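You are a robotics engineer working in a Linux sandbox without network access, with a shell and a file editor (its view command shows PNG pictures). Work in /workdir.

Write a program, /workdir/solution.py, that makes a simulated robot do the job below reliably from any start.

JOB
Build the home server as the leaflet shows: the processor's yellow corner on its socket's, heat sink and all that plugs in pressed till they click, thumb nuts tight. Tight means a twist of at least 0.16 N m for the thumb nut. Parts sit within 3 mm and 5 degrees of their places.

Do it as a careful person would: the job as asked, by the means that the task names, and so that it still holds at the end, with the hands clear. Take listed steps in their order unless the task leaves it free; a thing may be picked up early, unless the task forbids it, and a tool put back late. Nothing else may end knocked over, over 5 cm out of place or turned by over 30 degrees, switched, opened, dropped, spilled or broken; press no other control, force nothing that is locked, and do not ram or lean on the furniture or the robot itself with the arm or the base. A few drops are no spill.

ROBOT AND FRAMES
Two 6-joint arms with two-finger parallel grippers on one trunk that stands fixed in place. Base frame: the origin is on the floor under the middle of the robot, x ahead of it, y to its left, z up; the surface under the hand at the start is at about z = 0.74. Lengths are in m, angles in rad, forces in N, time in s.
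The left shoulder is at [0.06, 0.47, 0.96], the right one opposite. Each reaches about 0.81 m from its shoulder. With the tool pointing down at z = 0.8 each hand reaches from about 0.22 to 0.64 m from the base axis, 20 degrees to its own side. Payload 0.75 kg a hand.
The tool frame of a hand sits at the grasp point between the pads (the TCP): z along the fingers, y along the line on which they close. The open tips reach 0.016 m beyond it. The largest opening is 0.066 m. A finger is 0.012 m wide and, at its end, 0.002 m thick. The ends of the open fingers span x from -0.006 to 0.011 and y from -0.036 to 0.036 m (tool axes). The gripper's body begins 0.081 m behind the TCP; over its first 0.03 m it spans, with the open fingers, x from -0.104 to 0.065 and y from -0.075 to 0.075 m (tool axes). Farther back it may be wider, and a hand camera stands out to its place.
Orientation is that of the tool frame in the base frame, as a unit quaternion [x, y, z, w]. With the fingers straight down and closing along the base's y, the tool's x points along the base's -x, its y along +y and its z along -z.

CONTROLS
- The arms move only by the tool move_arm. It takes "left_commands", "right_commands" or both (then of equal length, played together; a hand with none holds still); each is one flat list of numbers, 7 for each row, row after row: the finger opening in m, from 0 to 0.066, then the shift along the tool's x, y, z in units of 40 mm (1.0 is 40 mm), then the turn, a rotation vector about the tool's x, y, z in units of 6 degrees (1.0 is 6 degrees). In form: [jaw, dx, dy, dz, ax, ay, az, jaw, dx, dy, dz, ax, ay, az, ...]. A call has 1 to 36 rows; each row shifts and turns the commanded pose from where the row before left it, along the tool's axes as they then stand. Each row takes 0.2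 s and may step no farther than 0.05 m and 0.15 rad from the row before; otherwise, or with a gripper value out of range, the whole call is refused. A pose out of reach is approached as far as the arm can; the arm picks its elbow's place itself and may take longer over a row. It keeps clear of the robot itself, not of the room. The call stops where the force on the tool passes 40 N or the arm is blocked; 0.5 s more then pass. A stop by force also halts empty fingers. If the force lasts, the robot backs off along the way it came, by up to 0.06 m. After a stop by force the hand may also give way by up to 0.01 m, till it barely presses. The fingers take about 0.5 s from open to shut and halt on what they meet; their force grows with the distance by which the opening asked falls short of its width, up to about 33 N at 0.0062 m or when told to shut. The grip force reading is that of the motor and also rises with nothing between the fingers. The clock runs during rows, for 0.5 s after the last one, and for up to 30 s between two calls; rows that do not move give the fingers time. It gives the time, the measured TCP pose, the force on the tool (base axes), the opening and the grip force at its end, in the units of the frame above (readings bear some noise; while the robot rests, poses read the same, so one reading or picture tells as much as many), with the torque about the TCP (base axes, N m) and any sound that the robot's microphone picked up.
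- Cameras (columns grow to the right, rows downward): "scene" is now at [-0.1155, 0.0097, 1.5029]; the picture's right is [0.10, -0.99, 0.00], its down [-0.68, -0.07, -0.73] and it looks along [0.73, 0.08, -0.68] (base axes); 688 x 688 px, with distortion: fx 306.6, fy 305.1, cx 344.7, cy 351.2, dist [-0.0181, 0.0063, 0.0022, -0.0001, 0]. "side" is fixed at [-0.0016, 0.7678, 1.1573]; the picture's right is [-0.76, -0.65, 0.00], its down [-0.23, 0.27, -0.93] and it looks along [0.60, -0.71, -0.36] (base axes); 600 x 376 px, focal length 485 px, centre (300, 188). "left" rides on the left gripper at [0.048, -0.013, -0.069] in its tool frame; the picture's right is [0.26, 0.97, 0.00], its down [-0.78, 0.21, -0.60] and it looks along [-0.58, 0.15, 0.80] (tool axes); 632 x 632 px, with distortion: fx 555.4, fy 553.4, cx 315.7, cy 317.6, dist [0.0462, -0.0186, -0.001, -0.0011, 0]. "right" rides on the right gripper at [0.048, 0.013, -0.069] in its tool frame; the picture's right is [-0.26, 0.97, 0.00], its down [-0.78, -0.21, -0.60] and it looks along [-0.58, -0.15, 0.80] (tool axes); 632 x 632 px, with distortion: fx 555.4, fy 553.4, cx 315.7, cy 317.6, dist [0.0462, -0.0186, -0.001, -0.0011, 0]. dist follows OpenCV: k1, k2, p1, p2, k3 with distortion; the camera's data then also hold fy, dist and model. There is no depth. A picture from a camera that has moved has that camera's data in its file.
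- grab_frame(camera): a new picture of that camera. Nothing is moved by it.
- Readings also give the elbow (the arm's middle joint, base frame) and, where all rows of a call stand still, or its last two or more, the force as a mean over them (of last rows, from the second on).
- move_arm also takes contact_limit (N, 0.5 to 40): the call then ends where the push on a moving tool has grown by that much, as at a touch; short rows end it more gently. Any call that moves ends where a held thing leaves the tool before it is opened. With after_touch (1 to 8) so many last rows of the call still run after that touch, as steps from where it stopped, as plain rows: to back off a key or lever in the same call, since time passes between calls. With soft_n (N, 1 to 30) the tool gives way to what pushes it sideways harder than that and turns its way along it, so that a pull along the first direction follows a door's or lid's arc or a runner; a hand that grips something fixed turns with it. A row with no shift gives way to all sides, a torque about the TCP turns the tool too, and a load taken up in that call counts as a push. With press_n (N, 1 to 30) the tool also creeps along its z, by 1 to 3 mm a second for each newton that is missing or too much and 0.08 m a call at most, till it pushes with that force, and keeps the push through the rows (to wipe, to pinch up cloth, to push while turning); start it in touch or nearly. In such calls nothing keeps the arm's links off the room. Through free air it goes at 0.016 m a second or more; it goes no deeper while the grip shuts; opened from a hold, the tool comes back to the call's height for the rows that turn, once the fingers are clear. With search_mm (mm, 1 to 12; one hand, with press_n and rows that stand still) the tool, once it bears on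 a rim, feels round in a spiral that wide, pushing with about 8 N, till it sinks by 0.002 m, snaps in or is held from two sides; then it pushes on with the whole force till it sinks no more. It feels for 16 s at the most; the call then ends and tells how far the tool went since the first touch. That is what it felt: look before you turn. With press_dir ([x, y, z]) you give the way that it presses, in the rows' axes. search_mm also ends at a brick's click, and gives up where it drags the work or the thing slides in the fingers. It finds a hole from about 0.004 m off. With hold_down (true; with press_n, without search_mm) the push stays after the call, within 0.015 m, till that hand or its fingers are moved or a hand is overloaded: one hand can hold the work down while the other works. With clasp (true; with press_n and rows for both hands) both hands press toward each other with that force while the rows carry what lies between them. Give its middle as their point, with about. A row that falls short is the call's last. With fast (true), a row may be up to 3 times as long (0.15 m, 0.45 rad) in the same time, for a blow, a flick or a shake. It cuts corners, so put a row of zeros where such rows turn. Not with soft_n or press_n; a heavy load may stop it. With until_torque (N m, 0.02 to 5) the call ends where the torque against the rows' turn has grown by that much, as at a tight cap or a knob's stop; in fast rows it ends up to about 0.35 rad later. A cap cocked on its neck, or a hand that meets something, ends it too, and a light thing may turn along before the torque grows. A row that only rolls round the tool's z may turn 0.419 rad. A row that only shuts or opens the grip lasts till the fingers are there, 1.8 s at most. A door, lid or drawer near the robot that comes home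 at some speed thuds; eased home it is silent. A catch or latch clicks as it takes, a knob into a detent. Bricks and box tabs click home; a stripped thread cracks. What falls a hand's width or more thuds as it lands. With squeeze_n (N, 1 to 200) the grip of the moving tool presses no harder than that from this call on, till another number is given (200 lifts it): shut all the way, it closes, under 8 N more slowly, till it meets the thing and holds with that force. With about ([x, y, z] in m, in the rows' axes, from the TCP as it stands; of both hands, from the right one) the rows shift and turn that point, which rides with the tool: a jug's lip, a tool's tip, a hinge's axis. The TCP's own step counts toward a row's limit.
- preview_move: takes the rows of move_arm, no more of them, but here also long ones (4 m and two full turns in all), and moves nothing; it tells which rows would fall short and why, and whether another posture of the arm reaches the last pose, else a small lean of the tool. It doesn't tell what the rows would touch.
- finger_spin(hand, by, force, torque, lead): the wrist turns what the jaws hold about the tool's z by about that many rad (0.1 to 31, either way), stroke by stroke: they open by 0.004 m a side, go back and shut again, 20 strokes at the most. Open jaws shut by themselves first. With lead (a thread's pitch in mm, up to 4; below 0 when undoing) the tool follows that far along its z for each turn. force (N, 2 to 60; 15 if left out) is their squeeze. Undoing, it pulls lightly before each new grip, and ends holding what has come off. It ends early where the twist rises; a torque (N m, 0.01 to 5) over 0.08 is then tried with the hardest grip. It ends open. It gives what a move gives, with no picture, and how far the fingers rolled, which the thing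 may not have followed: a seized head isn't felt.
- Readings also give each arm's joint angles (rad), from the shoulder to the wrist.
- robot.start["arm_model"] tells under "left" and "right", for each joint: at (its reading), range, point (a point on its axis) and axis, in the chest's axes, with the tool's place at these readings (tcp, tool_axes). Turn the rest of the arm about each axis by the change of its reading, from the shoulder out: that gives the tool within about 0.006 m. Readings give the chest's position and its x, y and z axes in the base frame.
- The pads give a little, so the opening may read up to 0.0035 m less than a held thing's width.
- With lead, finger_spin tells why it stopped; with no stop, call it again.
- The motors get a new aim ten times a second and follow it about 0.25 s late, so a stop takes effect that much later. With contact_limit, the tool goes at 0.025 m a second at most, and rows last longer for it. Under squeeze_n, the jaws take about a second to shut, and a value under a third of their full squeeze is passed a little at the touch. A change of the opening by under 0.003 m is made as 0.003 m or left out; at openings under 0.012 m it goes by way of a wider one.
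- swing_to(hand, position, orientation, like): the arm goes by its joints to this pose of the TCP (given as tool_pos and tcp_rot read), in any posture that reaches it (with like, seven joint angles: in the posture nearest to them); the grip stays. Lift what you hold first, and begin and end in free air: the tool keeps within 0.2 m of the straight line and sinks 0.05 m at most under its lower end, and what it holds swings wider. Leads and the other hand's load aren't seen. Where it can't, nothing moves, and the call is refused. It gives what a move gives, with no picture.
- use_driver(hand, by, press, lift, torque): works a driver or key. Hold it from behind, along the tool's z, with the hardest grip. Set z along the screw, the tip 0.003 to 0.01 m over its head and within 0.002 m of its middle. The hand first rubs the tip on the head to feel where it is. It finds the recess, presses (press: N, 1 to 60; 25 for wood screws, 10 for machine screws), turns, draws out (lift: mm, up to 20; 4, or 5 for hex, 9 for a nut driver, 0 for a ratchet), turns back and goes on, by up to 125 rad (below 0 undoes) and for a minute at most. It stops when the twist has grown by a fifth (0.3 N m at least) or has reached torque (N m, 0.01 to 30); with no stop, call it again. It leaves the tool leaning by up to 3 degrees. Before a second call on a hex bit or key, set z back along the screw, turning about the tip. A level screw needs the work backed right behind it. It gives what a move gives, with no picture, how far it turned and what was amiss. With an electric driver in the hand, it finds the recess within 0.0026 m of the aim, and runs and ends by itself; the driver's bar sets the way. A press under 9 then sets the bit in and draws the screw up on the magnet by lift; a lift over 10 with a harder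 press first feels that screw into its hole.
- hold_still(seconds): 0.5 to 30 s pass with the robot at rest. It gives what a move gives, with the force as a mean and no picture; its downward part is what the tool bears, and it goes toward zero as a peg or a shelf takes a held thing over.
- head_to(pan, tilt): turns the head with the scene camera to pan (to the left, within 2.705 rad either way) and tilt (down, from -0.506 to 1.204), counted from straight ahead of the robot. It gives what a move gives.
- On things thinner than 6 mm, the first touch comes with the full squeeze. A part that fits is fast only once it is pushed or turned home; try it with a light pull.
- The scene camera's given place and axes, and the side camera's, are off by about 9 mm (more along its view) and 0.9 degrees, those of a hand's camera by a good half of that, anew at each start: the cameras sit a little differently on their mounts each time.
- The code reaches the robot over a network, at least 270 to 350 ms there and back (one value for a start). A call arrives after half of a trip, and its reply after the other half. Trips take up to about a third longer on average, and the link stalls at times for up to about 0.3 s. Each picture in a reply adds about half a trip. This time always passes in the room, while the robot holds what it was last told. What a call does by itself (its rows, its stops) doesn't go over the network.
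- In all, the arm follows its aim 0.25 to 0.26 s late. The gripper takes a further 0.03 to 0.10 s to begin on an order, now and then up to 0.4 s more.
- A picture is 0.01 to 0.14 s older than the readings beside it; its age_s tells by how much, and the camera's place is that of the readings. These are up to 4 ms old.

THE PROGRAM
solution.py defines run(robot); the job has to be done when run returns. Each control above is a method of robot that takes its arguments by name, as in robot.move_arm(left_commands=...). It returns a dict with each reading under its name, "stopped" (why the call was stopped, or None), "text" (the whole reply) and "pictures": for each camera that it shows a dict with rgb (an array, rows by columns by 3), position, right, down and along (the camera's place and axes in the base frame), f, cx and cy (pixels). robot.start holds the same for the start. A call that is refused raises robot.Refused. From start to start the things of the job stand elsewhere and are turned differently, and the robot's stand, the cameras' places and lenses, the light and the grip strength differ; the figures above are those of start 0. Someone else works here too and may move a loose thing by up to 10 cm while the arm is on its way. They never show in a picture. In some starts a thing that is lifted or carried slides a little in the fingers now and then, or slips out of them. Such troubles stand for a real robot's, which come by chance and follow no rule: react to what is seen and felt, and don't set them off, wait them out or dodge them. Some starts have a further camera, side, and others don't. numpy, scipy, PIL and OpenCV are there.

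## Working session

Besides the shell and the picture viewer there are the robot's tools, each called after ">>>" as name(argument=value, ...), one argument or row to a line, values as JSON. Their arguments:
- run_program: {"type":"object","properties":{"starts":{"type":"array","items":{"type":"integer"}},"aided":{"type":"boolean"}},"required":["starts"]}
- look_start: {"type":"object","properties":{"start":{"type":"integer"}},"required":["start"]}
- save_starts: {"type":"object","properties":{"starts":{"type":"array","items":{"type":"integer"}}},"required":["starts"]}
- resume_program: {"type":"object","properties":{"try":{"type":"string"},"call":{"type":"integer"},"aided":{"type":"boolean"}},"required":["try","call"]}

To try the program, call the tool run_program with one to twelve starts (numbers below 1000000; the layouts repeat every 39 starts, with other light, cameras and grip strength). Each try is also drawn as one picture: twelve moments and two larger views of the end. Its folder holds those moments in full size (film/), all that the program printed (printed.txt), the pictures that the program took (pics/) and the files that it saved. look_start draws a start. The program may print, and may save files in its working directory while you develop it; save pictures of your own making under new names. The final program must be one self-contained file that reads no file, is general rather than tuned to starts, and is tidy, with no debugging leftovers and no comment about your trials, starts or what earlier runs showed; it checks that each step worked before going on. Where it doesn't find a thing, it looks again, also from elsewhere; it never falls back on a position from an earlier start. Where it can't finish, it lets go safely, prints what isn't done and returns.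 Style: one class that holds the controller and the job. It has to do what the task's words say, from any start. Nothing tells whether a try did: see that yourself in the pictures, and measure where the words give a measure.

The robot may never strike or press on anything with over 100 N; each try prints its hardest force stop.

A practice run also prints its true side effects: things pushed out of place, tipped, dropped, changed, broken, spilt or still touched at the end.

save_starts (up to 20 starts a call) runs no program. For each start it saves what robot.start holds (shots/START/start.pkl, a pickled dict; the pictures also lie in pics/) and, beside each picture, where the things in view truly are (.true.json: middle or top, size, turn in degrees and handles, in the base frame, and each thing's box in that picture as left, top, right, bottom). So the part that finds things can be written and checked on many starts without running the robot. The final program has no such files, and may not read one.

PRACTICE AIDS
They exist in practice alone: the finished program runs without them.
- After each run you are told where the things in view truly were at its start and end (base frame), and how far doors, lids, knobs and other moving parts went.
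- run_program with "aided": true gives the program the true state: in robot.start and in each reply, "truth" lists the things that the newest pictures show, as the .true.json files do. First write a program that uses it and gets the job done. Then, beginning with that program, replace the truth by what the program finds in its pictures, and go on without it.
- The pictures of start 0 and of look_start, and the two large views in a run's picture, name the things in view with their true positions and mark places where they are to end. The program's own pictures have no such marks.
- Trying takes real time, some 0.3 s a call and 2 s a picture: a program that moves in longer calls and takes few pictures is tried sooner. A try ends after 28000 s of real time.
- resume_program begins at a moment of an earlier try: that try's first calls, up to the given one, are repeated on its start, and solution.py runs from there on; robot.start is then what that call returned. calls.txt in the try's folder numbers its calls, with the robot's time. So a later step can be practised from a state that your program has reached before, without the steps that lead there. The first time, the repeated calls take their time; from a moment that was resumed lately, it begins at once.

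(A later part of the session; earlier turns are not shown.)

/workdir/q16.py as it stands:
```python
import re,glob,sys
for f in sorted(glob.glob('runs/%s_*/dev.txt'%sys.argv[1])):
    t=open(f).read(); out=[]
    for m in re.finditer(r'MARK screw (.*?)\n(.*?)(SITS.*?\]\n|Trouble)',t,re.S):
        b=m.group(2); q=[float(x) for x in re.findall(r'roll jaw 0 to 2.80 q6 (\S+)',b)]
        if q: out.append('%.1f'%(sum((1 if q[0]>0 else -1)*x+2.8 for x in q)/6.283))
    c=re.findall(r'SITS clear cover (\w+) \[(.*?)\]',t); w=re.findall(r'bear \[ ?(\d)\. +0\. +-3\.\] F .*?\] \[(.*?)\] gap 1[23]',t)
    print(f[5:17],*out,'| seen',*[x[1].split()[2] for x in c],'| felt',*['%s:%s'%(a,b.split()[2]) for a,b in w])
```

>>> run_program(
  starts=[275,276,277,278,279,280,281,282,283,284,285,286],
)

```text
start 275: the program ran to its end; ended at 2363 s after 990 calls; force stops 0; side effects: none; picture: runs/048_start275/film.png
truly, at the start (base frame, m): server chassis middle [0.475, 0.04, 0.81], turned -90.0 degrees; processor middle [0.5, 0.22, 0.758], turned -90.0 degrees; spacer tube middle [0.593, -0.151, 0.803], turned -92.0 degrees; spacer tube middle [0.591, -0.211, 0.803], turned -92.0 degrees; spacer tube middle [0.589, -0.271, 0.803], turned -92.0 degrees; spacer tube middle [0.587, -0.331, 0.803], turned -92.0 degrees; clear cover middle [0.411, -0.28, 0.771], turned -79.0 degrees; heat sink middle [0.4, 0.375, 0.759], turned -90.0 degrees; memory module middle [0.5, 0.4, 0.762], turned -90.0 degrees; memory module middle [0.5, 0.36, 0.762], turned -90.0 degrees; boot stick middle [0.595, 0.22, 0.765], turned -90.0 degrees; network card middle [0.5, 0.32, 0.775], turned -90.0 degrees; controller card middle [0.5, 0.28, 0.777], turned -90.0 degrees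; red drive middle [0.595, 0.32, 0.797], turned -90.0 degrees; yellow drive middle [0.595, 0.4, 0.797], turned -90.0 degrees; blue drive middle [0.595, 0.28, 0.797], turned -90.0 degrees
truly, at the end (base frame, m): server chassis middle [0.397, 0.017, 0.81], turned -93.0 degrees; processor middle [0.359, 0.071, 0.763], turned -93.0 degrees; spacer tube middle [0.484, 0.114, 0.807], turned -50.0 degrees; spacer tube middle [0.473, -0.089, 0.807], turned -31.0 degrees; spacer tube middle [0.321, 0.123, 0.807], turned -108.0 degrees; spacer tube middle [0.309, -0.081, 0.807], turned -20.0 degrees; clear cover middle [0.397, 0.017, 0.879], turned -93.0 degrees; heat sink middle [0.36, 0.071, 0.781], turned -93.0 degrees; memory module middle [0.356, 0.011, 0.774], turned -93.0 degrees; memory module middle [0.355, -0.016, 0.774], turned -93.0 degrees; boot stick middle [0.442, 0.09, 0.777], turned -93.0 degrees; network card middle [0.353, -0.045, 0.787], turned -93.0 degrees; controller card middle [0.433, -0.057, 0.789], turned -93.0 degrees; red drive middle [0.44, 0.06, 0.81], turned -93.0 degrees; yellow drive middle [0.439, 0.032, 0.81], turned -93.0 degrees; blue drive middle [0.437, 0.004, 0.81], turned -93.0 degrees
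[35 t122 r298] HUNT 12 clear cover True [-31.4 -43.9  -0.2  -0.0  -0.3  12.6]
Trouble: the far right spacer tube cannot be lined up
[574 t1295 r1529] REGROUP far right spacer tube
   !heard 578 thud
The server is built.
[990 t2363 r2413] end {'move_arm': 1293, 'grab_frame': 202} cpu 330

start 276: the program ran to its end; ended at 2382 s after 995 calls; force stops 0; side effects: none; picture: runs/048_start276/film.png
truly, at the start (base frame, m): server chassis middle [0.501, 0.028, 0.81], turned -94.0 degrees; processor middle [0.488, 0.231, 0.758], turned -88.0 degrees; spacer tube middle [0.596, -0.161, 0.803], turned -90.0 degrees; spacer tube middle [0.596, -0.221, 0.803], turned -90.0 degrees; spacer tube middle [0.596, -0.281, 0.803], turned -90.0 degrees; spacer tube middle [0.596, -0.341, 0.803], turned -90.0 degrees; clear cover middle [0.42, -0.328, 0.771], turned 76.0 degrees; heat sink middle [0.384, 0.383, 0.759], turned -88.0 degrees; memory module middle [0.483, 0.411, 0.762], turned -88.0 degrees; memory module middle [0.484, 0.371, 0.762], turned -88.0 degrees; boot stick middle [0.583, 0.233, 0.765], turned -88.0 degrees; network card middle [0.486, 0.331, 0.775], turned -88.0 degrees; controller card middle [0.487, 0.291, 0.777], turned -88.0 degrees; red drive middle [0.58, 0.333, 0.797], turned -88.0 degrees; yellow drive middle [0.578, 0.413, 0.797], turned -88.0 degrees; blue drive middle [0.582, 0.293, 0.797], turned -88.0 degrees
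truly, at the end (base frame, m): server chassis middle [0.394, 0.001, 0.81], turned -89.0 degrees; processor middle [0.353, 0.052, 0.763], turned -89.0 degrees; spacer tube middle [0.474, 0.104, 0.807], turned -59.0 degrees; spacer tube middle [0.478, -0.1, 0.807], turned -77.0 degrees; spacer tube middle [0.311, 0.101, 0.807], turned -17.0 degrees; spacer tube middle [0.314, -0.103, 0.807], turned -17.0 degrees; clear cover middle [0.394, 0.0, 0.879], turned -89.0 degrees; heat sink middle [0.354, 0.052, 0.781], turned -89.0 degrees; memory module middle [0.354, -0.008, 0.774], turned -89.0 degrees; memory module middle [0.355, -0.035, 0.774], turned -89.0 degrees; boot stick middle [0.434, 0.077, 0.777], turned -89.0 degrees; network card middle [0.356, -0.064, 0.787], turned -89.0 degrees; controller card middle [0.437, -0.071, 0.789], turned -89.0 degrees; red drive middle [0.435, 0.046, 0.81], turned -89.0 degrees; yellow drive middle [0.435, 0.018, 0.81], turned -89.0 degrees; blue drive middle [0.436, -0.01, 0.81], turned -89.0 degrees
[35 t113 r285] HUNT 12 clear cover True [-28.1 -76.6  -0.1  -0.2  -0.3 -14.4]
The server is built.
[995 t2382 r2490] end {'move_arm': 1372, 'grab_frame': 215} cpu 311

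start 277: the program ran to its end; ended at 2518 s after 1071 calls; force stops 0; side effects: none; picture: runs/048_start277/film.png
truly, at the start (base frame, m): server chassis middle [0.465, 0.086, 0.81], turned -86.0 degrees; processor middle [0.442, 0.283, 0.758], turned -87.0 degrees; spacer tube middle [0.559, -0.092, 0.803], turned -90.0 degrees; spacer tube middle [0.559, -0.152, 0.803], turned -90.0 degrees; spacer tube middle [0.559, -0.212, 0.803], turned -90.0 degrees; spacer tube middle [0.559, -0.272, 0.803], turned -90.0 degrees; clear cover middle [0.411, -0.182, 0.771], turned -90.0 degrees; heat sink middle [0.334, 0.432, 0.759], turned -87.0 degrees; memory module middle [0.432, 0.462, 0.762], turned -87.0 degrees; memory module middle [0.434, 0.422, 0.762], turned -87.0 degrees; boot stick middle [0.537, 0.288, 0.765], turned -87.0 degrees; network card middle [0.436, 0.382, 0.775], turned -87.0 degrees; controller card middle [0.439, 0.343, 0.777], turned -87.0 degrees; red drive middle [0.531, 0.388, 0.797], turned -87.0 degrees; yellow drive middle [0.527, 0.468, 0.797], turned -87.0 degrees; blue drive middle [0.534, 0.348, 0.797], turned -87.0 degrees
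truly, at the end (base frame, m): server chassis middle [0.36, 0.1, 0.81], turned -94.0 degrees; processor middle [0.323, 0.154, 0.763], turned -94.0 degrees; spacer tube middle [0.449, 0.196, 0.807], turned 2.0 degrees; spacer tube middle [0.435, -0.007, 0.807], turned -67.0 degrees; spacer tube middle [0.285, 0.207, 0.807], turned 179.0 degrees; spacer tube middle [0.271, 0.003, 0.807], turned -22.0 degrees; clear cover middle [0.361, 0.101, 0.879], turned 86.0 degrees; heat sink middle [0.324, 0.154, 0.781], turned -94.0 degrees; memory module middle [0.32, 0.095, 0.774], turned -94.0 degrees; memory module middle [0.318, 0.068, 0.774], turned -94.0 degrees; boot stick middle [0.406, 0.173, 0.777], turned -94.0 degrees; network card middle [0.315, 0.039, 0.787], turned -94.0 degrees; controller card middle [0.395, 0.025, 0.789], turned -94.0 degrees; red drive middle [0.404, 0.142, 0.81], turned -94.0 degrees; yellow drive middle [0.402, 0.114, 0.81], turned -94.0 degrees; blue drive middle [0.4, 0.086, 0.81], turned -94.0 degrees
Trouble: the far right spacer tube does not go in
[581 t1287 r1555] REGROUP far right spacer tube
The server is built.
[1071 t2517 r2563] end {'move_arm': 1419, 'grab_frame': 210} cpu 345

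start 278: the program ran to its end; ended at 2595 s after 1147 calls; force stops 0; side effects: none; picture: runs/048_start278/film.png
truly, at the start (base frame, m): server chassis middle [0.483, 0.033, 0.81], turned -84.0 degrees; processor middle [0.488, 0.226, 0.758], turned -91.0 degrees; spacer tube middle [0.58, -0.156, 0.803], turned -88.0 degrees; spacer tube middle [0.582, -0.216, 0.803], turned -88.0 degrees; spacer tube middle [0.585, -0.276, 0.803], turned -88.0 degrees; spacer tube middle [0.587, -0.336, 0.803], turned -88.0 degrees; clear cover middle [0.448, -0.274, 0.771], turned -97.0 degrees; heat sink middle [0.389, 0.382, 0.759], turned -91.0 degrees; memory module middle [0.489, 0.406, 0.762], turned -91.0 degrees; memory module middle [0.489, 0.366, 0.762], turned -91.0 degrees; boot stick middle [0.583, 0.225, 0.765], turned -91.0 degrees; network card middle [0.488, 0.326, 0.775], turned -91.0 degrees; controller card middle [0.488, 0.286, 0.777], turned -91.0 degrees; red drive middle [0.583, 0.325, 0.797], turned -91.0 degrees; yellow drive middle [0.584, 0.405, 0.797], turned -91.0 degrees; blue drive middle [0.583, 0.285, 0.797], turned -91.0 degrees
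truly, at the end (base frame, m): server chassis middle [0.394, 0.019, 0.81], turned -95.0 degrees; processor middle [0.359, 0.074, 0.763], turned -95.0 degrees; spacer tube middle [0.485, 0.113, 0.807], turned -50.0 degrees; spacer tube middle [0.466, -0.09, 0.807], turned -68.0 degrees; spacer tube middle [0.322, 0.128, 0.807], turned -2.0 degrees; spacer tube middle [0.303, -0.076, 0.807], turned -23.0 degrees; clear cover middle [0.395, 0.018, 0.879], turned -95.0 degrees; heat sink middle [0.359, 0.074, 0.781], turned -95.0 degrees; memory module middle [0.353, 0.015, 0.774], turned -95.0 degrees; memory module middle [0.351, -0.012, 0.774], turned -95.0 degrees; boot stick middle [0.441, 0.091, 0.777], turned -94.0 degrees; network card middle [0.348, -0.041, 0.787], turned -95.0 degrees; controller card middle [0.428, -0.056, 0.789], turned -95.0 degrees; red drive middle [0.439, 0.06, 0.81], turned -95.0 degrees; yellow drive middle [0.436, 0.032, 0.81], turned -95.0 degrees; blue drive middle [0.434, 0.005, 0.81], turned -95.0 degrees
[35 t110 r276] HUNT 12 clear cover True [ 12.0 -21.2   0.3  -0.2  -0.2  -9.5]
Trouble: the fingers missed the far left thumb nut
[990 t2204 r2297] REGROUP far left thumb nut
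Trouble: the far left thumb nut does not go in
[1073 t2395 r2444] REGROUP far left thumb nut
The server is built.
[1147 t2595 r2584] end {'move_arm': 1419, 'grab_frame': 218} cpu 365

start 279: the program ran to its end; ended at 2516 s after 1092 calls; force stops 0; side effects: none; picture: runs/048_start279/film.png
truly, at the start (base frame, m): server chassis middle [0.455, -0.075, 0.81], turned -165.0 degrees; processor middle [0.502, 0.129, 0.758], turned -85.0 degrees; spacer tube middle [0.603, -0.255, 0.803], turned -90.0 degrees; spacer tube middle [0.603, -0.315, 0.803], turned -90.0 degrees; spacer tube middle [0.603, -0.375, 0.803], turned -90.0 degrees; spacer tube middle [0.603, -0.435, 0.803], turned -90.0 degrees; clear cover middle [0.455, -0.345, 0.771], turned -90.0 degrees; heat sink middle [0.39, 0.276, 0.759], turned -85.0 degrees; memory module middle [0.488, 0.309, 0.762], turned -85.0 degrees; memory module middle [0.491, 0.269, 0.762], turned -85.0 degrees; boot stick middle [0.597, 0.137, 0.765], turned -85.0 degrees; network card middle [0.494, 0.229, 0.775], turned -85.0 degrees; controller card middle [0.497, 0.189, 0.777], turned -85.0 degrees; red drive middle [0.589, 0.237, 0.797], turned -85.0 degrees; yellow drive middle [0.582, 0.316, 0.797], turned -85.0 degrees; blue drive middle [0.592, 0.197, 0.797], turned -85.0 degrees
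truly, at the end (base frame, m): server chassis middle [0.394, -0.06, 0.81], turned -92.0 degrees; processor middle [0.356, -0.006, 0.763], turned -92.0 degrees; spacer tube middle [0.48, 0.038, 0.807], turned 29.0 degrees; spacer tube middle [0.472, -0.165, 0.807], turned -109.0 degrees; spacer tube middle [0.317, 0.046, 0.807], turned -96.0 degrees; spacer tube middle [0.308, -0.158, 0.807], turned -6.0 degrees; clear cover middle [0.395, -0.059, 0.879], turned -92.0 degrees; heat sink middle [0.356, -0.006, 0.781], turned -92.0 degrees; memory module middle [0.354, -0.066, 0.774], turned -92.0 degrees; memory module middle [0.353, -0.093, 0.774], turned -92.0 degrees; boot stick middle [0.438, 0.015, 0.777], turned -92.0 degrees; network card middle [0.351, -0.122, 0.787], turned -92.0 degrees; controller card middle [0.432, -0.133, 0.789], turned -92.0 degrees; red drive middle [0.437, -0.016, 0.81], turned -92.0 degrees; yellow drive middle [0.436, -0.044, 0.81], turned -92.0 degrees; blue drive middle [0.435, -0.072, 0.81], turned -92.0 degrees
Trouble: the grey drive cannot be lined up
[396 t876 r1158] REGROUP grey drive
Trouble: the clear cover is not where it was
[660 t1442 r1715] REGROUP clear cover
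   !call 1060 move_arm stopped in row 3 (right hand): the arm was blocked; the commanded pose is now the measured one
The server is built.
[1092 t2515 r2597] end {'move_arm': 1419, 'grab_frame': 205} cpu 357

start 280: the program ran to its end; ended at 2270 s after 983 calls; force stops 0; side effects: none; picture: runs/048_start280/film.png
truly, at the start (base frame, m): server chassis middle [0.443, 0.079, 0.81], turned -78.0 degrees; processor middle [0.429, 0.278, 0.758], turned -91.0 degrees; spacer tube middle [0.551, -0.117, 0.803], turned -88.0 degrees; spacer tube middle [0.553, -0.177, 0.803], turned -88.0 degrees; spacer tube middle [0.554, -0.237, 0.803], turned -88.0 degrees; spacer tube middle [0.556, -0.297, 0.803], turned -88.0 degrees; clear cover middle [0.405, -0.211, 0.771], turned -88.0 degrees; heat sink middle [0.331, 0.435, 0.759], turned -91.0 degrees; memory module middle [0.431, 0.458, 0.762], turned -91.0 degrees; memory module middle [0.431, 0.418, 0.762], turned -91.0 degrees; boot stick middle [0.524, 0.277, 0.765], turned -91.0 degrees; network card middle [0.43, 0.378, 0.775], turned -91.0 degrees; controller card middle [0.429, 0.338, 0.777], turned -91.0 degrees; red drive middle [0.525, 0.377, 0.797], turned -91.0 degrees; yellow drive middle [0.526, 0.457, 0.797], turned -91.0 degrees; blue drive middle [0.524, 0.337, 0.797], turned -91.0 degrees
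truly, at the end (base frame, m): server chassis middle [0.365, 0.041, 0.81], turned -89.0 degrees; processor middle [0.324, 0.092, 0.763], turned -89.0 degrees; spacer tube middle [0.445, 0.144, 0.807], turned -26.0 degrees; spacer tube middle [0.449, -0.059, 0.807], turned -116.0 degrees; spacer tube middle [0.281, 0.141, 0.807], turned 2.0 degrees; spacer tube middle [0.285, -0.063, 0.807], turned -16.0 degrees; clear cover middle [0.364, 0.04, 0.879], turned -89.0 degrees; heat sink middle [0.324, 0.092, 0.781], turned -89.0 degrees; memory module middle [0.325, 0.032, 0.774], turned -89.0 degrees; memory module middle [0.325, 0.005, 0.774], turned -89.0 degrees; boot stick middle [0.404, 0.118, 0.777], turned -89.0 degrees; network card middle [0.326, -0.024, 0.787], turned -89.0 degrees; controller card middle [0.407, -0.03, 0.789], turned -89.0 degrees; red drive middle [0.405, 0.087, 0.81], turned -89.0 degrees; yellow drive middle [0.405, 0.059, 0.81], turned -89.0 degrees; blue drive middle [0.406, 0.031, 0.81], turned -89.0 degrees
The server is built.
[983 t2270 r2422] end {'move_arm': 1364, 'grab_frame': 205} cpu 298

start 281: the program ran to its end; ended at 2614 s after 1079 calls; force stops 0; side effects: none; picture: runs/048_start281/film.png
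truly, at the start (base frame, m): server chassis middle [0.435, 0.032, 0.81], turned -85.0 degrees; processor middle [0.502, 0.23, 0.758], turned -85.0 degrees; spacer tube middle [0.593, -0.152, 0.803], turned -89.0 degrees; spacer tube middle [0.595, -0.212, 0.803], turned -89.0 degrees; spacer tube middle [0.596, -0.272, 0.803], turned -89.0 degrees; spacer tube middle [0.598, -0.332, 0.803], turned -89.0 degrees; clear cover middle [0.447, -0.246, 0.771], turned -89.0 degrees; heat sink middle [0.387, 0.375, 0.759], turned -85.0 degrees; memory module middle [0.484, 0.409, 0.762], turned -85.0 degrees; memory module middle [0.488, 0.37, 0.762], turned -85.0 degrees; boot stick middle [0.596, 0.239, 0.765], turned -85.0 degrees; network card middle [0.492, 0.33, 0.775], turned -85.0 degrees; controller card middle [0.496, 0.29, 0.777], turned -85.0 degrees; red drive middle [0.587, 0.339, 0.797], turned -85.0 degrees; yellow drive middle [0.579, 0.418, 0.797], turned -85.0 degrees; blue drive middle [0.59, 0.299, 0.797], turned -85.0 degrees
truly, at the end (base frame, m): server chassis middle [0.398, 0.013, 0.81], turned -90.0 degrees; processor middle [0.358, 0.066, 0.763], turned -90.0 degrees; spacer tube middle [0.481, 0.115, 0.807], turned -52.0 degrees; spacer tube middle [0.48, -0.09, 0.807], turned -119.0 degrees; spacer tube middle [0.317, 0.116, 0.807], turned -106.0 degrees; spacer tube middle [0.315, -0.088, 0.807], turned -18.0 degrees; clear cover middle [0.398, 0.014, 0.879], turned -90.0 degrees; heat sink middle [0.358, 0.066, 0.781], turned -91.0 degrees; memory module middle [0.358, 0.006, 0.774], turned -90.0 degrees; memory module middle [0.358, -0.021, 0.774], turned -90.0 degrees; boot stick middle [0.439, 0.089, 0.777], turned -90.0 degrees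; network card middle [0.357, -0.05, 0.787], turned -91.0 degrees; controller card middle [0.438, -0.059, 0.789], turned -90.0 degrees; red drive middle [0.439, 0.058, 0.81], turned -90.0 degrees; yellow drive middle [0.439, 0.03, 0.81], turned -90.0 degrees; blue drive middle [0.439, 0.002, 0.81], turned -90.0 degrees
Trouble: the boot stick does not go in
[296 t688 r956] REGROUP boot stick
   !call 954 move_arm stopped in row 9 (left hand): the held thing left the tool; the commanded pose is now the measured one
   !heard 954 thud
Trouble: the left hand was stopped on its way
[954 t2249 r2384] REGROUP far left thumb nut
The server is built.
[1079 t2614 r2675] end {'move_arm': 1416, 'grab_frame': 237} cpu 428

start 282: the program ran to its end; ended at 2405 s after 993 calls; force stops 0; side effects: none; picture: runs/048_start282/film.png
truly, at the start (base frame, m): server chassis middle [0.503, 0.076, 0.81], turned -95.0 degrees; processor middle [0.499, 0.281, 0.758], turned -87.0 degrees; spacer tube middle [0.579, -0.106, 0.803], turned -86.0 degrees; spacer tube middle [0.584, -0.166, 0.803], turned -86.0 degrees; spacer tube middle [0.588, -0.225, 0.803], turned -86.0 degrees; spacer tube middle [0.593, -0.285, 0.803], turned -86.0 degrees; clear cover middle [0.429, -0.227, 0.771], turned -178.0 degrees; heat sink middle [0.392, 0.431, 0.759], turned -87.0 degrees; memory module middle [0.491, 0.461, 0.762], turned -87.0 degrees; memory module middle [0.493, 0.421, 0.762], turned -87.0 degrees; boot stick middle [0.594, 0.286, 0.765], turned -87.0 degrees; network card middle [0.495, 0.381, 0.775], turned -87.0 degrees; controller card middle [0.497, 0.341, 0.777], turned -87.0 degrees; red drive middle [0.589, 0.386, 0.797], turned -87.0 degrees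; yellow drive middle [0.586, 0.466, 0.797], turned -87.0 degrees; blue drive middle [0.591, 0.346, 0.797], turned -87.0 degrees
truly, at the end (base frame, m): server chassis middle [0.393, 0.074, 0.81], turned -88.0 degrees; processor middle [0.352, 0.124, 0.763], turned -88.0 degrees; spacer tube middle [0.472, 0.178, 0.807], turned -35.0 degrees; spacer tube middle [0.478, -0.026, 0.807], turned -72.0 degrees; spacer tube middle [0.309, 0.173, 0.807], turned 75.0 degrees; spacer tube middle [0.314, -0.031, 0.807], turned -16.0 degrees; clear cover middle [0.394, 0.075, 0.879], turned -88.0 degrees; heat sink middle [0.352, 0.125, 0.781], turned -88.0 degrees; memory module middle [0.354, 0.065, 0.774], turned -88.0 degrees; memory module middle [0.355, 0.038, 0.774], turned -88.0 degrees; boot stick middle [0.432, 0.151, 0.777], turned -88.0 degrees; network card middle [0.355, 0.009, 0.787], turned -88.0 degrees; controller card middle [0.436, 0.003, 0.789], turned -88.0 degrees; red drive middle [0.433, 0.12, 0.81], turned -88.0 degrees; yellow drive middle [0.434, 0.092, 0.81], turned -89.0 degrees; blue drive middle [0.435, 0.064, 0.81], turned -88.0 degrees
[35 t122 r294] HUNT 12 clear cover True [ -9.6 -20.8   0.0   0.1  -0.1 -91.7]
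   !call 710 move_arm stopped in row 7 (right hand): the held thing left the tool; the commanded pose is now the measured one
Trouble: the right hand was stopped on its way
[710 t1671 r1916] REGROUP near right thumb nut
   !call 962 move_arm stopped in row 2 (left hand): the arm was blocked; the commanded pose is now the measured one
The server is built.
[993 t2405 r2466] end {'move_arm': 1325, 'grab_frame': 200} cpu 359

start 283: the program ran to its end; ended at 2516 s after 1061 calls; force stops 0; side effects: none; picture: runs/048_start283/film.png
truly, at the start (base frame, m): server chassis middle [0.382, 0.027, 0.81], turned 98.0 degrees; processor middle [0.428, 0.233, 0.758], turned -97.0 degrees; spacer tube middle [0.553, -0.155, 0.803], turned -90.0 degrees; spacer tube middle [0.553, -0.215, 0.803], turned -90.0 degrees; spacer tube middle [0.553, -0.275, 0.803], turned -90.0 degrees; spacer tube middle [0.553, -0.335, 0.803], turned -90.0 degrees; clear cover middle [0.418, -0.246, 0.771], turned 91.0 degrees; heat sink middle [0.347, 0.399, 0.759], turned -97.0 degrees; memory module middle [0.45, 0.412, 0.762], turned -97.0 degrees; memory module middle [0.445, 0.372, 0.762], turned -97.0 degrees; boot stick middle [0.522, 0.222, 0.765], turned -97.0 degrees; network card middle [0.44, 0.332, 0.775], turned -97.0 degrees; controller card middle [0.435, 0.292, 0.777], turned -97.0 degrees; red drive middle [0.534, 0.321, 0.797], turned -97.0 degrees; yellow drive middle [0.544, 0.4, 0.797], turned -97.0 degrees; blue drive middle [0.53, 0.281, 0.797], turned -97.0 degrees
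truly, at the end (base frame, m): server chassis middle [0.366, 0.027, 0.81], turned -90.0 degrees; processor middle [0.325, 0.079, 0.763], turned -90.0 degrees; spacer tube middle [0.447, 0.129, 0.807], turned -43.0 degrees; spacer tube middle [0.448, -0.074, 0.807], turned -33.0 degrees; spacer tube middle [0.283, 0.129, 0.807], turned -106.0 degrees; spacer tube middle [0.284, -0.075, 0.807], turned -19.0 degrees; clear cover middle [0.367, 0.026, 0.879], turned 90.0 degrees; heat sink middle [0.326, 0.079, 0.781], turned -90.0 degrees; memory module middle [0.326, 0.019, 0.774], turned -90.0 degrees; memory module middle [0.326, -0.008, 0.774], turned -90.0 degrees; boot stick middle [0.406, 0.103, 0.777], turned -90.0 degrees; network card middle [0.326, -0.037, 0.787], turned -90.0 degrees; controller card middle [0.407, -0.045, 0.789], turned -90.0 degrees; red drive middle [0.407, 0.072, 0.81], turned -90.0 degrees; yellow drive middle [0.407, 0.044, 0.81], turned -90.0 degrees; blue drive middle [0.407, 0.016, 0.81], turned -90.0 degrees
   !call 801 move_arm stopped in row 6 (left hand): the held thing left the tool; the commanded pose is now the measured one
Trouble: the left hand was stopped on its way
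[801 t1806 r2038] REGROUP near right thumb nut
The server is built.
[1061 t2516 r2589] end {'move_arm': 1384, 'grab_frame': 207} cpu 383

start 284: the program ran to its end; ended at 2371 s after 985 calls; force stops 0; side effects: none; picture: runs/048_start284/film.png
truly, at the start (base frame, m): server chassis middle [0.499, -0.019, 0.81], turned -174.0 degrees; processor middle [0.5, 0.17, 0.758], turned -90.0 degrees; spacer tube middle [0.603, -0.195, 0.803], turned -90.0 degrees; spacer tube middle [0.602, -0.255, 0.803], turned -90.0 degrees; spacer tube middle [0.602, -0.315, 0.803], turned -90.0 degrees; spacer tube middle [0.601, -0.375, 0.803], turned -90.0 degrees; clear cover middle [0.454, -0.284, 0.771], turned -90.0 degrees; heat sink middle [0.4, 0.325, 0.759], turned -90.0 degrees; memory module middle [0.5, 0.35, 0.762], turned -90.0 degrees; memory module middle [0.5, 0.31, 0.762], turned -90.0 degrees; boot stick middle [0.595, 0.17, 0.765], turned -90.0 degrees; network card middle [0.5, 0.27, 0.775], turned -90.0 degrees; controller card middle [0.5, 0.23, 0.777], turned -90.0 degrees; red drive middle [0.595, 0.27, 0.797], turned -90.0 degrees; yellow drive middle [0.595, 0.35, 0.797], turned -90.0 degrees; blue drive middle [0.595, 0.23, 0.797], turned -90.0 degrees
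truly, at the end (base frame, m): server chassis middle [0.397, -0.007, 0.81], turned -92.0 degrees; processor middle [0.359, 0.047, 0.763], turned -92.0 degrees; spacer tube middle [0.483, 0.093, 0.807], turned -60.0 degrees; spacer tube middle [0.477, -0.111, 0.807], turned -70.0 degrees; spacer tube middle [0.319, 0.098, 0.807], turned 13.0 degrees; spacer tube middle [0.312, -0.106, 0.807], turned -24.0 degrees; clear cover middle [0.397, -0.007, 0.879], turned 88.0 degrees; heat sink middle [0.359, 0.046, 0.781], turned -91.0 degrees; memory module middle [0.357, -0.014, 0.774], turned -92.0 degrees; memory module middle [0.356, -0.041, 0.774], turned -92.0 degrees; boot stick middle [0.44, 0.068, 0.777], turned -91.0 degrees; network card middle [0.355, -0.069, 0.787], turned -91.0 degrees; controller card middle [0.436, -0.08, 0.789], turned -91.0 degrees; red drive middle [0.439, 0.037, 0.81], turned -91.0 degrees; yellow drive middle [0.439, 0.009, 0.81], turned -92.0 degrees; blue drive middle [0.438, -0.019, 0.81], turned -92.0 degrees
   !heard 377 pop
   !call 647 move_arm stopped in row 1 (right hand): the arm was blocked; the commanded pose is now the measured one
The server is built.
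[985 t2371 r2466] end {'move_arm': 1349, 'grab_frame': 214} cpu 316

start 285: the program ran to its end; ended at 2693 s after 1166 calls; force stops 0; side effects: none; picture: runs/048_start285/film.png
truly, at the start (base frame, m): server chassis middle [0.532, 0.028, 0.81], turned -83.0 degrees; processor middle [0.526, 0.224, 0.758], turned -92.0 degrees; spacer tube middle [0.635, -0.167, 0.803], turned -89.0 degrees; spacer tube middle [0.636, -0.227, 0.803], turned -89.0 degrees; spacer tube middle [0.638, -0.287, 0.803], turned -89.0 degrees; spacer tube middle [0.639, -0.347, 0.803], turned -89.0 degrees; clear cover middle [0.468, -0.33, 0.771], turned -172.0 degrees; heat sink middle [0.43, 0.382, 0.759], turned -92.0 degrees; memory module middle [0.531, 0.404, 0.762], turned -92.0 degrees; memory module middle [0.53, 0.364, 0.762], turned -92.0 degrees; boot stick middle [0.621, 0.221, 0.765], turned -92.0 degrees; network card middle [0.529, 0.324, 0.775], turned -92.0 degrees; controller card middle [0.528, 0.284, 0.777], turned -92.0 degrees; red drive middle [0.624, 0.321, 0.797], turned -92.0 degrees; yellow drive middle [0.626, 0.401, 0.797], turned -92.0 degrees; blue drive middle [0.623, 0.281, 0.797], turned -92.0 degrees
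truly, at the end (base frame, m): server chassis middle [0.445, 0.046, 0.81], turned -85.0 degrees; processor middle [0.4, 0.094, 0.763], turned -85.0 degrees; spacer tube middle [0.517, 0.156, 0.807], turned 11.0 degrees; spacer tube middle [0.536, -0.047, 0.807], turned -111.0 degrees; spacer tube middle [0.354, 0.14, 0.807], turned -11.0 degrees; spacer tube middle [0.373, -0.063, 0.807], turned 5.0 degrees; clear cover middle [0.446, 0.046, 0.879], turned -85.0 degrees; heat sink middle [0.401, 0.094, 0.781], turned -85.0 degrees; memory module middle [0.406, 0.035, 0.774], turned -85.0 degrees; memory module middle [0.409, 0.008, 0.774], turned -85.0 degrees; boot stick middle [0.479, 0.126, 0.777], turned -84.0 degrees; network card middle [0.411, -0.021, 0.787], turned -85.0 degrees; controller card middle [0.492, -0.022, 0.789], turned -85.0 degrees; red drive middle [0.482, 0.095, 0.81], turned -84.0 degrees; yellow drive middle [0.484, 0.067, 0.81], turned -85.0 degrees; blue drive middle [0.487, 0.039, 0.81], turned -85.0 degrees
[35 t115 r288] HUNT 12 clear cover True [-22.4 -69.0  -0.0   0.2  -0.3 -83.2]
Trouble: the controller card has not clicked
[231 t540 r767] REGROUP controller card
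   !call 887 move_arm stopped in row 5 (left hand): the held thing left the tool; the commanded pose is now the measured one
Trouble: the left hand was stopped on its way
[887 t2002 r2195] REGROUP near left thumb nut
   !call 1005 move_arm stopped in row 5 (left hand): the arm was blocked; the commanded pose is now the measured one
The server is built.
[1166 t2693 r2693] end {'move_arm': 1459, 'grab_frame': 220} cpu 397

start 286: the program ran to its end; ended at 2703 s after 1187 calls; force stops 0; side effects: none; picture: runs/048_start286/film.png
truly, at the start (base frame, m): server chassis middle [0.513, -0.132, 0.81], turned 172.0 degrees; processor middle [0.483, 0.082, 0.758], turned -92.0 degrees; spacer tube middle [0.609, -0.311, 0.803], turned -90.0 degrees; spacer tube middle [0.609, -0.371, 0.803], turned -90.0 degrees; spacer tube middle [0.609, -0.431, 0.803], turned -90.0 degrees; spacer tube middle [0.609, -0.491, 0.803], turned -90.0 degrees; clear cover middle [0.461, -0.4, 0.771], turned -90.0 degrees; heat sink middle [0.389, 0.241, 0.759], turned -92.0 degrees; memory module middle [0.49, 0.262, 0.762], turned -92.0 degrees; memory module middle [0.488, 0.222, 0.762], turned -92.0 degrees; boot stick middle [0.578, 0.078, 0.765], turned -92.0 degrees; network card middle [0.487, 0.182, 0.775], turned -92.0 degrees; controller card middle [0.485, 0.142, 0.777], turned -92.0 degrees; red drive middle [0.582, 0.178, 0.797], turned -92.0 degrees; yellow drive middle [0.585, 0.258, 0.797], turned -92.0 degrees; blue drive middle [0.58, 0.138, 0.797], turned -92.0 degrees
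truly, at the end (base frame, m): server chassis middle [0.391, -0.119, 0.81], turned -87.0 degrees; processor middle [0.348, -0.069, 0.763], turned -87.0 degrees; spacer tube middle [0.468, -0.014, 0.807], turned 9.0 degrees; spacer tube middle [0.477, -0.217, 0.807], turned -59.0 degrees; spacer tube middle [0.304, -0.021, 0.807], turned -28.0 degrees; spacer tube middle [0.314, -0.225, 0.807], turned 1.0 degrees; clear cover middle [0.392, -0.12, 0.879], turned -87.0 degrees; heat sink middle [0.348, -0.069, 0.781], turned -87.0 degrees; memory module middle [0.351, -0.129, 0.774], turned -87.0 degrees; memory module middle [0.352, -0.156, 0.774], turned -87.0 degrees; boot stick middle [0.428, -0.041, 0.777], turned -87.0 degrees; network card middle [0.354, -0.185, 0.787], turned -87.0 degrees; controller card middle [0.435, -0.189, 0.789], turned -87.0 degrees; red drive middle [0.43, -0.072, 0.81], turned -87.0 degrees; yellow drive middle [0.431, -0.1, 0.81], turned -87.0 degrees; blue drive middle [0.432, -0.128, 0.81], turned -87.0 degrees
   !heard 391 pop
The server is built.
[1187 t2703 r2668] end {'move_arm': 1484, 'grab_frame': 218} cpu 360
```

```bash
cd /workdir && cp -r src old/src_048 && wc -l src/*.py && python3 q16.py 048 | head -30
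```

```text
   113 src/10_geom.py
    73 src/20_arm.py
   269 src/30_models.py
   320 src/40_vision.py
   524 src/50_class.py
   272 src/55_stage.py
   335 src/60_parts.py
   234 src/70_job.py
  2140 total
048_start275 6.1 6.0 6.0 6.0 | seen 0.3 | felt 2:0.8
048_start276 6.1 6.0 6.0 6.2 | seen 0.4 | felt 2:0.2 3:1.4 4:2.2 5:2.0 4:1.2
048_start277 6.1 6.0 6.0 6.1 | seen 0.1 | felt 2:0.8
048_start278 6.2 6.1 6.1 6.1 | seen 0.7 | felt 2:2.9 3:1.2 4:0.8
048_start279 6.0 6.0 6.0 6.0 | seen 0.4 | felt 2:0.0
048_start280 6.1 6.0 6.1 6.1 | seen 0.3 | felt 2:0.7 3:2.2 4:2.7 5:4.1 4:0.4
048_start281 6.0 6.1 6.0 6.0 | seen 0.5 | felt 2:1.2 3:1.4 4:1.6
048_start282 6.0 6.0 6.1 6.0 | seen 0.3 | felt 2:-0.3
048_start283 6.1 6.0 6.1 6.0 | seen -0.6 | felt 2:-0.1
048_start284 6.1 6.0 6.0 6.1 | seen -0.1 | felt 2:-0.7
048_start285 6.1 6.0 6.1 6.0 | seen 0.5 | felt 2:1.4
048_start286 6.2 6.1 6.0 6.0 | seen 1.5 | felt 2:1.3 3:2.9 4:3.7 5:5.1 4:8.3
```

```bash
cd /workdir && cat build.py && cat src/10_geom.py src/20_arm.py
```

```text
import sys,glob
s=''.join(open(f).read() for f in sorted(glob.glob('/workdir/src/*.py')))
open('/workdir/core.py','w').write(s)
if len(sys.argv)>1 and sys.argv[1]!='final':
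    s+='\n\n'+open('/workdir/devtail.py').read()+'\n\n'+open('/workdir/'+sys.argv[1]).read()
if len(sys.argv)>2: s+='\nRESUME=%r\n'%glob.glob('/workdir/runs/%03d_start%s/c%03d.pkl'%(int(sys.argv[2]),sys.argv[3],int(sys.argv[4])))[0]
if len(sys.argv)>1: open('/workdir/solution.py','w').write(s); compile(s,'solution.py','exec')
"""Builds the home server: finds the parts by matching edge models to the pictures, and fits them one by one."""
import itertools

import cv2
import numpy as np
from scipy.spatial.transform import Rotation

MM = 0.001
DEG = np.pi / 180
UNITS = np.array([MM] * 3 + [DEG] * 3)
UP = np.array([0.0, 0.0, 1.0])
DOWN = np.diag([-1.0, 1.0, -1.0])
TABLE_Z = 0.74
SIDES = ("left", "right")


# ---------------------------------------------------------------- poses

def spin(vector):
    return cv2.Rodrigues(np.asarray(vector, float))[0]


def rot(axis, angle):
    return spin(np.eye(3)["xyz".index(axis)] * angle)


def rotvec(matrix):
    return Rotation.from_matrix(matrix).as_rotvec()


def frame(place=(0, 0, 0), axes=None):
    pose = np.eye(4)
    pose[:3, 3] = place
    if axes is not None:
        pose[:3, :3] = axes
    return pose


def twist(six):
    return frame(six[:3], spin(six[3:]))


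def untwist(pose):
    return np.r_[pose[:3, 3], rotvec(pose[:3, :3])]


def inv(pose):
    return frame(-pose[:3, :3].T @ pose[:3, 3], pose[:3, :3].T)


def adjoint(pose):
    """Takes a small twist from the frame that pose describes to the frame that pose is given in."""
    axes = pose[:3, :3]
    return np.block([[axes, np.cross(pose[:3, 3], axes.T).T], [np.zeros((3, 3)), axes]])


def carry(pose, points):
    return np.asarray(points, float) @ pose[:3, :3].T + pose[:3, 3]


def shifted(pose, by):
    return frame(pose[:3, 3] + by, pose[:3, :3])


def raised(pose, by):
    return shifted(pose, UP * by)


def apart(goal, pose):
    """The shift and turn (base axes) that lead from pose to goal."""
    return np.r_[goal[:3, 3] - pose[:3, 3], rotvec(goal[:3, :3] @ pose[:3, :3].T)]


def between(start, end, share):
    step = apart(end, start) * share
    return frame(start[:3, 3] + step[:3], spin(step[3:]) @ start[:3, :3])


def yaw_of(pose):
    return np.arctan2(pose[1, 0], pose[0, 0])


def lying(x, y, yaw, z=TABLE_Z):
    return frame((x, y, z), rot("z", yaw))


def spot(place):
    """An unturned pose from a place in mm."""
    return frame(np.array(place) * MM)


def wrap(angle, period=2 * np.pi):
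    return (angle + period / 2) % period - period / 2


def norm(vector):
    return float(np.linalg.norm(vector))


def other(side):
    return SIDES[1 - SIDES.index(side)]


def spread_of(sigmas):
    """The covariance of a twist from its six standard errors in mm and degrees."""
    return np.diag((np.array(sigmas, float) * UNITS) ** 2)


def doubt_in(pose, doubt):
    """Takes the covariance of a twist into the frame that pose describes."""
    return adjoint(inv(pose)) @ doubt @ adjoint(inv(pose)).T


# ---------------------------------------------------------------- the arms' geometry

JOINTS = [0, 1, 3, 4, 5, 6]
STRAIGHTEST_ELBOW = 0.48
FLATTEST_WRIST = 0.3


def links_of(chain, angles):
    """The pose of the link after each joint, counted from where it is at the angles "at"."""
    link, links = np.eye(4), []
    for point, axis, angle in zip(chain["point"], chain["axis"], angles - chain["at"]):
        turn = spin(axis * angle)
        link = link @ frame(point - turn @ point, turn)
        links.append(link)
    return links


def chain_of(model, chest):
    """An arm's six axes and its tool in the base frame, with the wrist's three joints at zero."""
    axes = np.array(model["axis"])[JOINTS]
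    chain = {"at": np.array(model["at"])[JOINTS], "point": np.array(model["point"])[JOINTS] + chest,
             "axis": axes / np.linalg.norm(axes, axis=1)[:, None]}
    tool = frame(np.array(model["tcp"]) + chest, Rotation.from_matrix(np.array(model["tool_axes"]).T).as_matrix())
    at = np.r_[chain["at"][:3], 0, 0, 0]
    links = links_of(chain, at)
    limits = np.array(model["range"])[JOINTS] + [0.07, -0.07]
    limits[2, 0], limits[3], limits[4, 0] = STRAIGHTEST_ELBOW, (-2.0, 2.0), FLATTEST_WRIST
    return {"at": at, "limits": limits, "tool": links[-1] @ tool,
            "point": np.array([carry(link, point) for link, point in zip(links, chain["point"])]),
            "axis": np.array([link[:3, :3] @ axis for link, axis in zip(links, chain["axis"])])}


def forward(chain, angles):
    return links_of(chain, angles)[-1] @ chain["tool"]


def jacobian(chain, angles):
    """The tool's shift and turn (base axes) with each joint."""
    links = np.array(links_of(chain, angles))
    axes = np.einsum("jab,jb->ja", links[:, :3, :3], chain["axis"])
    points = np.einsum("jab,jb->ja", links[:, :3, :3], chain["point"]) + links[:, :3, 3]
    return np.r_[np.cross(axes, (links[-1] @ chain["tool"])[:3, 3] - points).T, axes.T]


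def inverse(chain, goal):
    """The joint angles (elbow up, wrist bent down) that put the tool at goal, or None if it is out of reach."""
    shoulder, elbow, wrist = chain["point"][[1, 2, 4]]
    ahead = np.cross(chain["axis"][1], UP)
    upper, lower = (complex(link @ ahead, link[2]) for link in (elbow - shoulder, wrist - elbow))
    aim = carry(goal @ inv(chain["tool"]), wrist) - shoulder
    span = complex(np.hypot(aim[0], aim[1]), aim[2])
    bend = (abs(upper) ** 2 + abs(span) ** 2 - abs(lower) ** 2) / (2 * abs(upper) * abs(span))
    if abs(bend) >= 1:
        return None
    new_upper = span / abs(span) * abs(upper) * np.exp(1j * np.arccos(bend))
    swing = wrap(np.arctan2(aim[1], aim[0]) - np.arctan2(ahead[1], ahead[0]))
    lean, dip = np.angle(upper / new_upper), np.angle(lower / (span - new_upper))
    roll, pitch = chain["axis"][3], chain["axis"][4]
    basis = np.c_[roll, pitch, np.cross(roll, pitch)]
    forearm = rot("z", swing) @ spin(chain["axis"][1] * dip)
    rest = basis.T @ forearm.T @ goal[:3, :3] @ chain["tool"][:3, :3].T @ basis
    angles = chain["at"] + [swing * chain["axis"][0, 2], lean, dip - lean, np.arctan2(rest[1, 0], -rest[2, 0]),
                            np.arccos(np.clip(rest[0, 0], -1, 1)), np.arctan2(rest[0, 1], rest[0, 2])]
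    inside = (angles > chain["limits"][:, 0]).all() and (angles < chain["limits"][:, 1]).all()
    return angles if inside else None


def ease_of(chain, angles):
    """From 0 for a posture at a joint's limit to 1 for one that is well inside them all."""
    room = np.minimum(angles - chain["limits"][:, 0], chain["limits"][:, 1] - angles)
    return float(np.clip(room / [0.2, 0.2, 0.45, 0.8, 0.35, 0.2], 0, 1).min())
```

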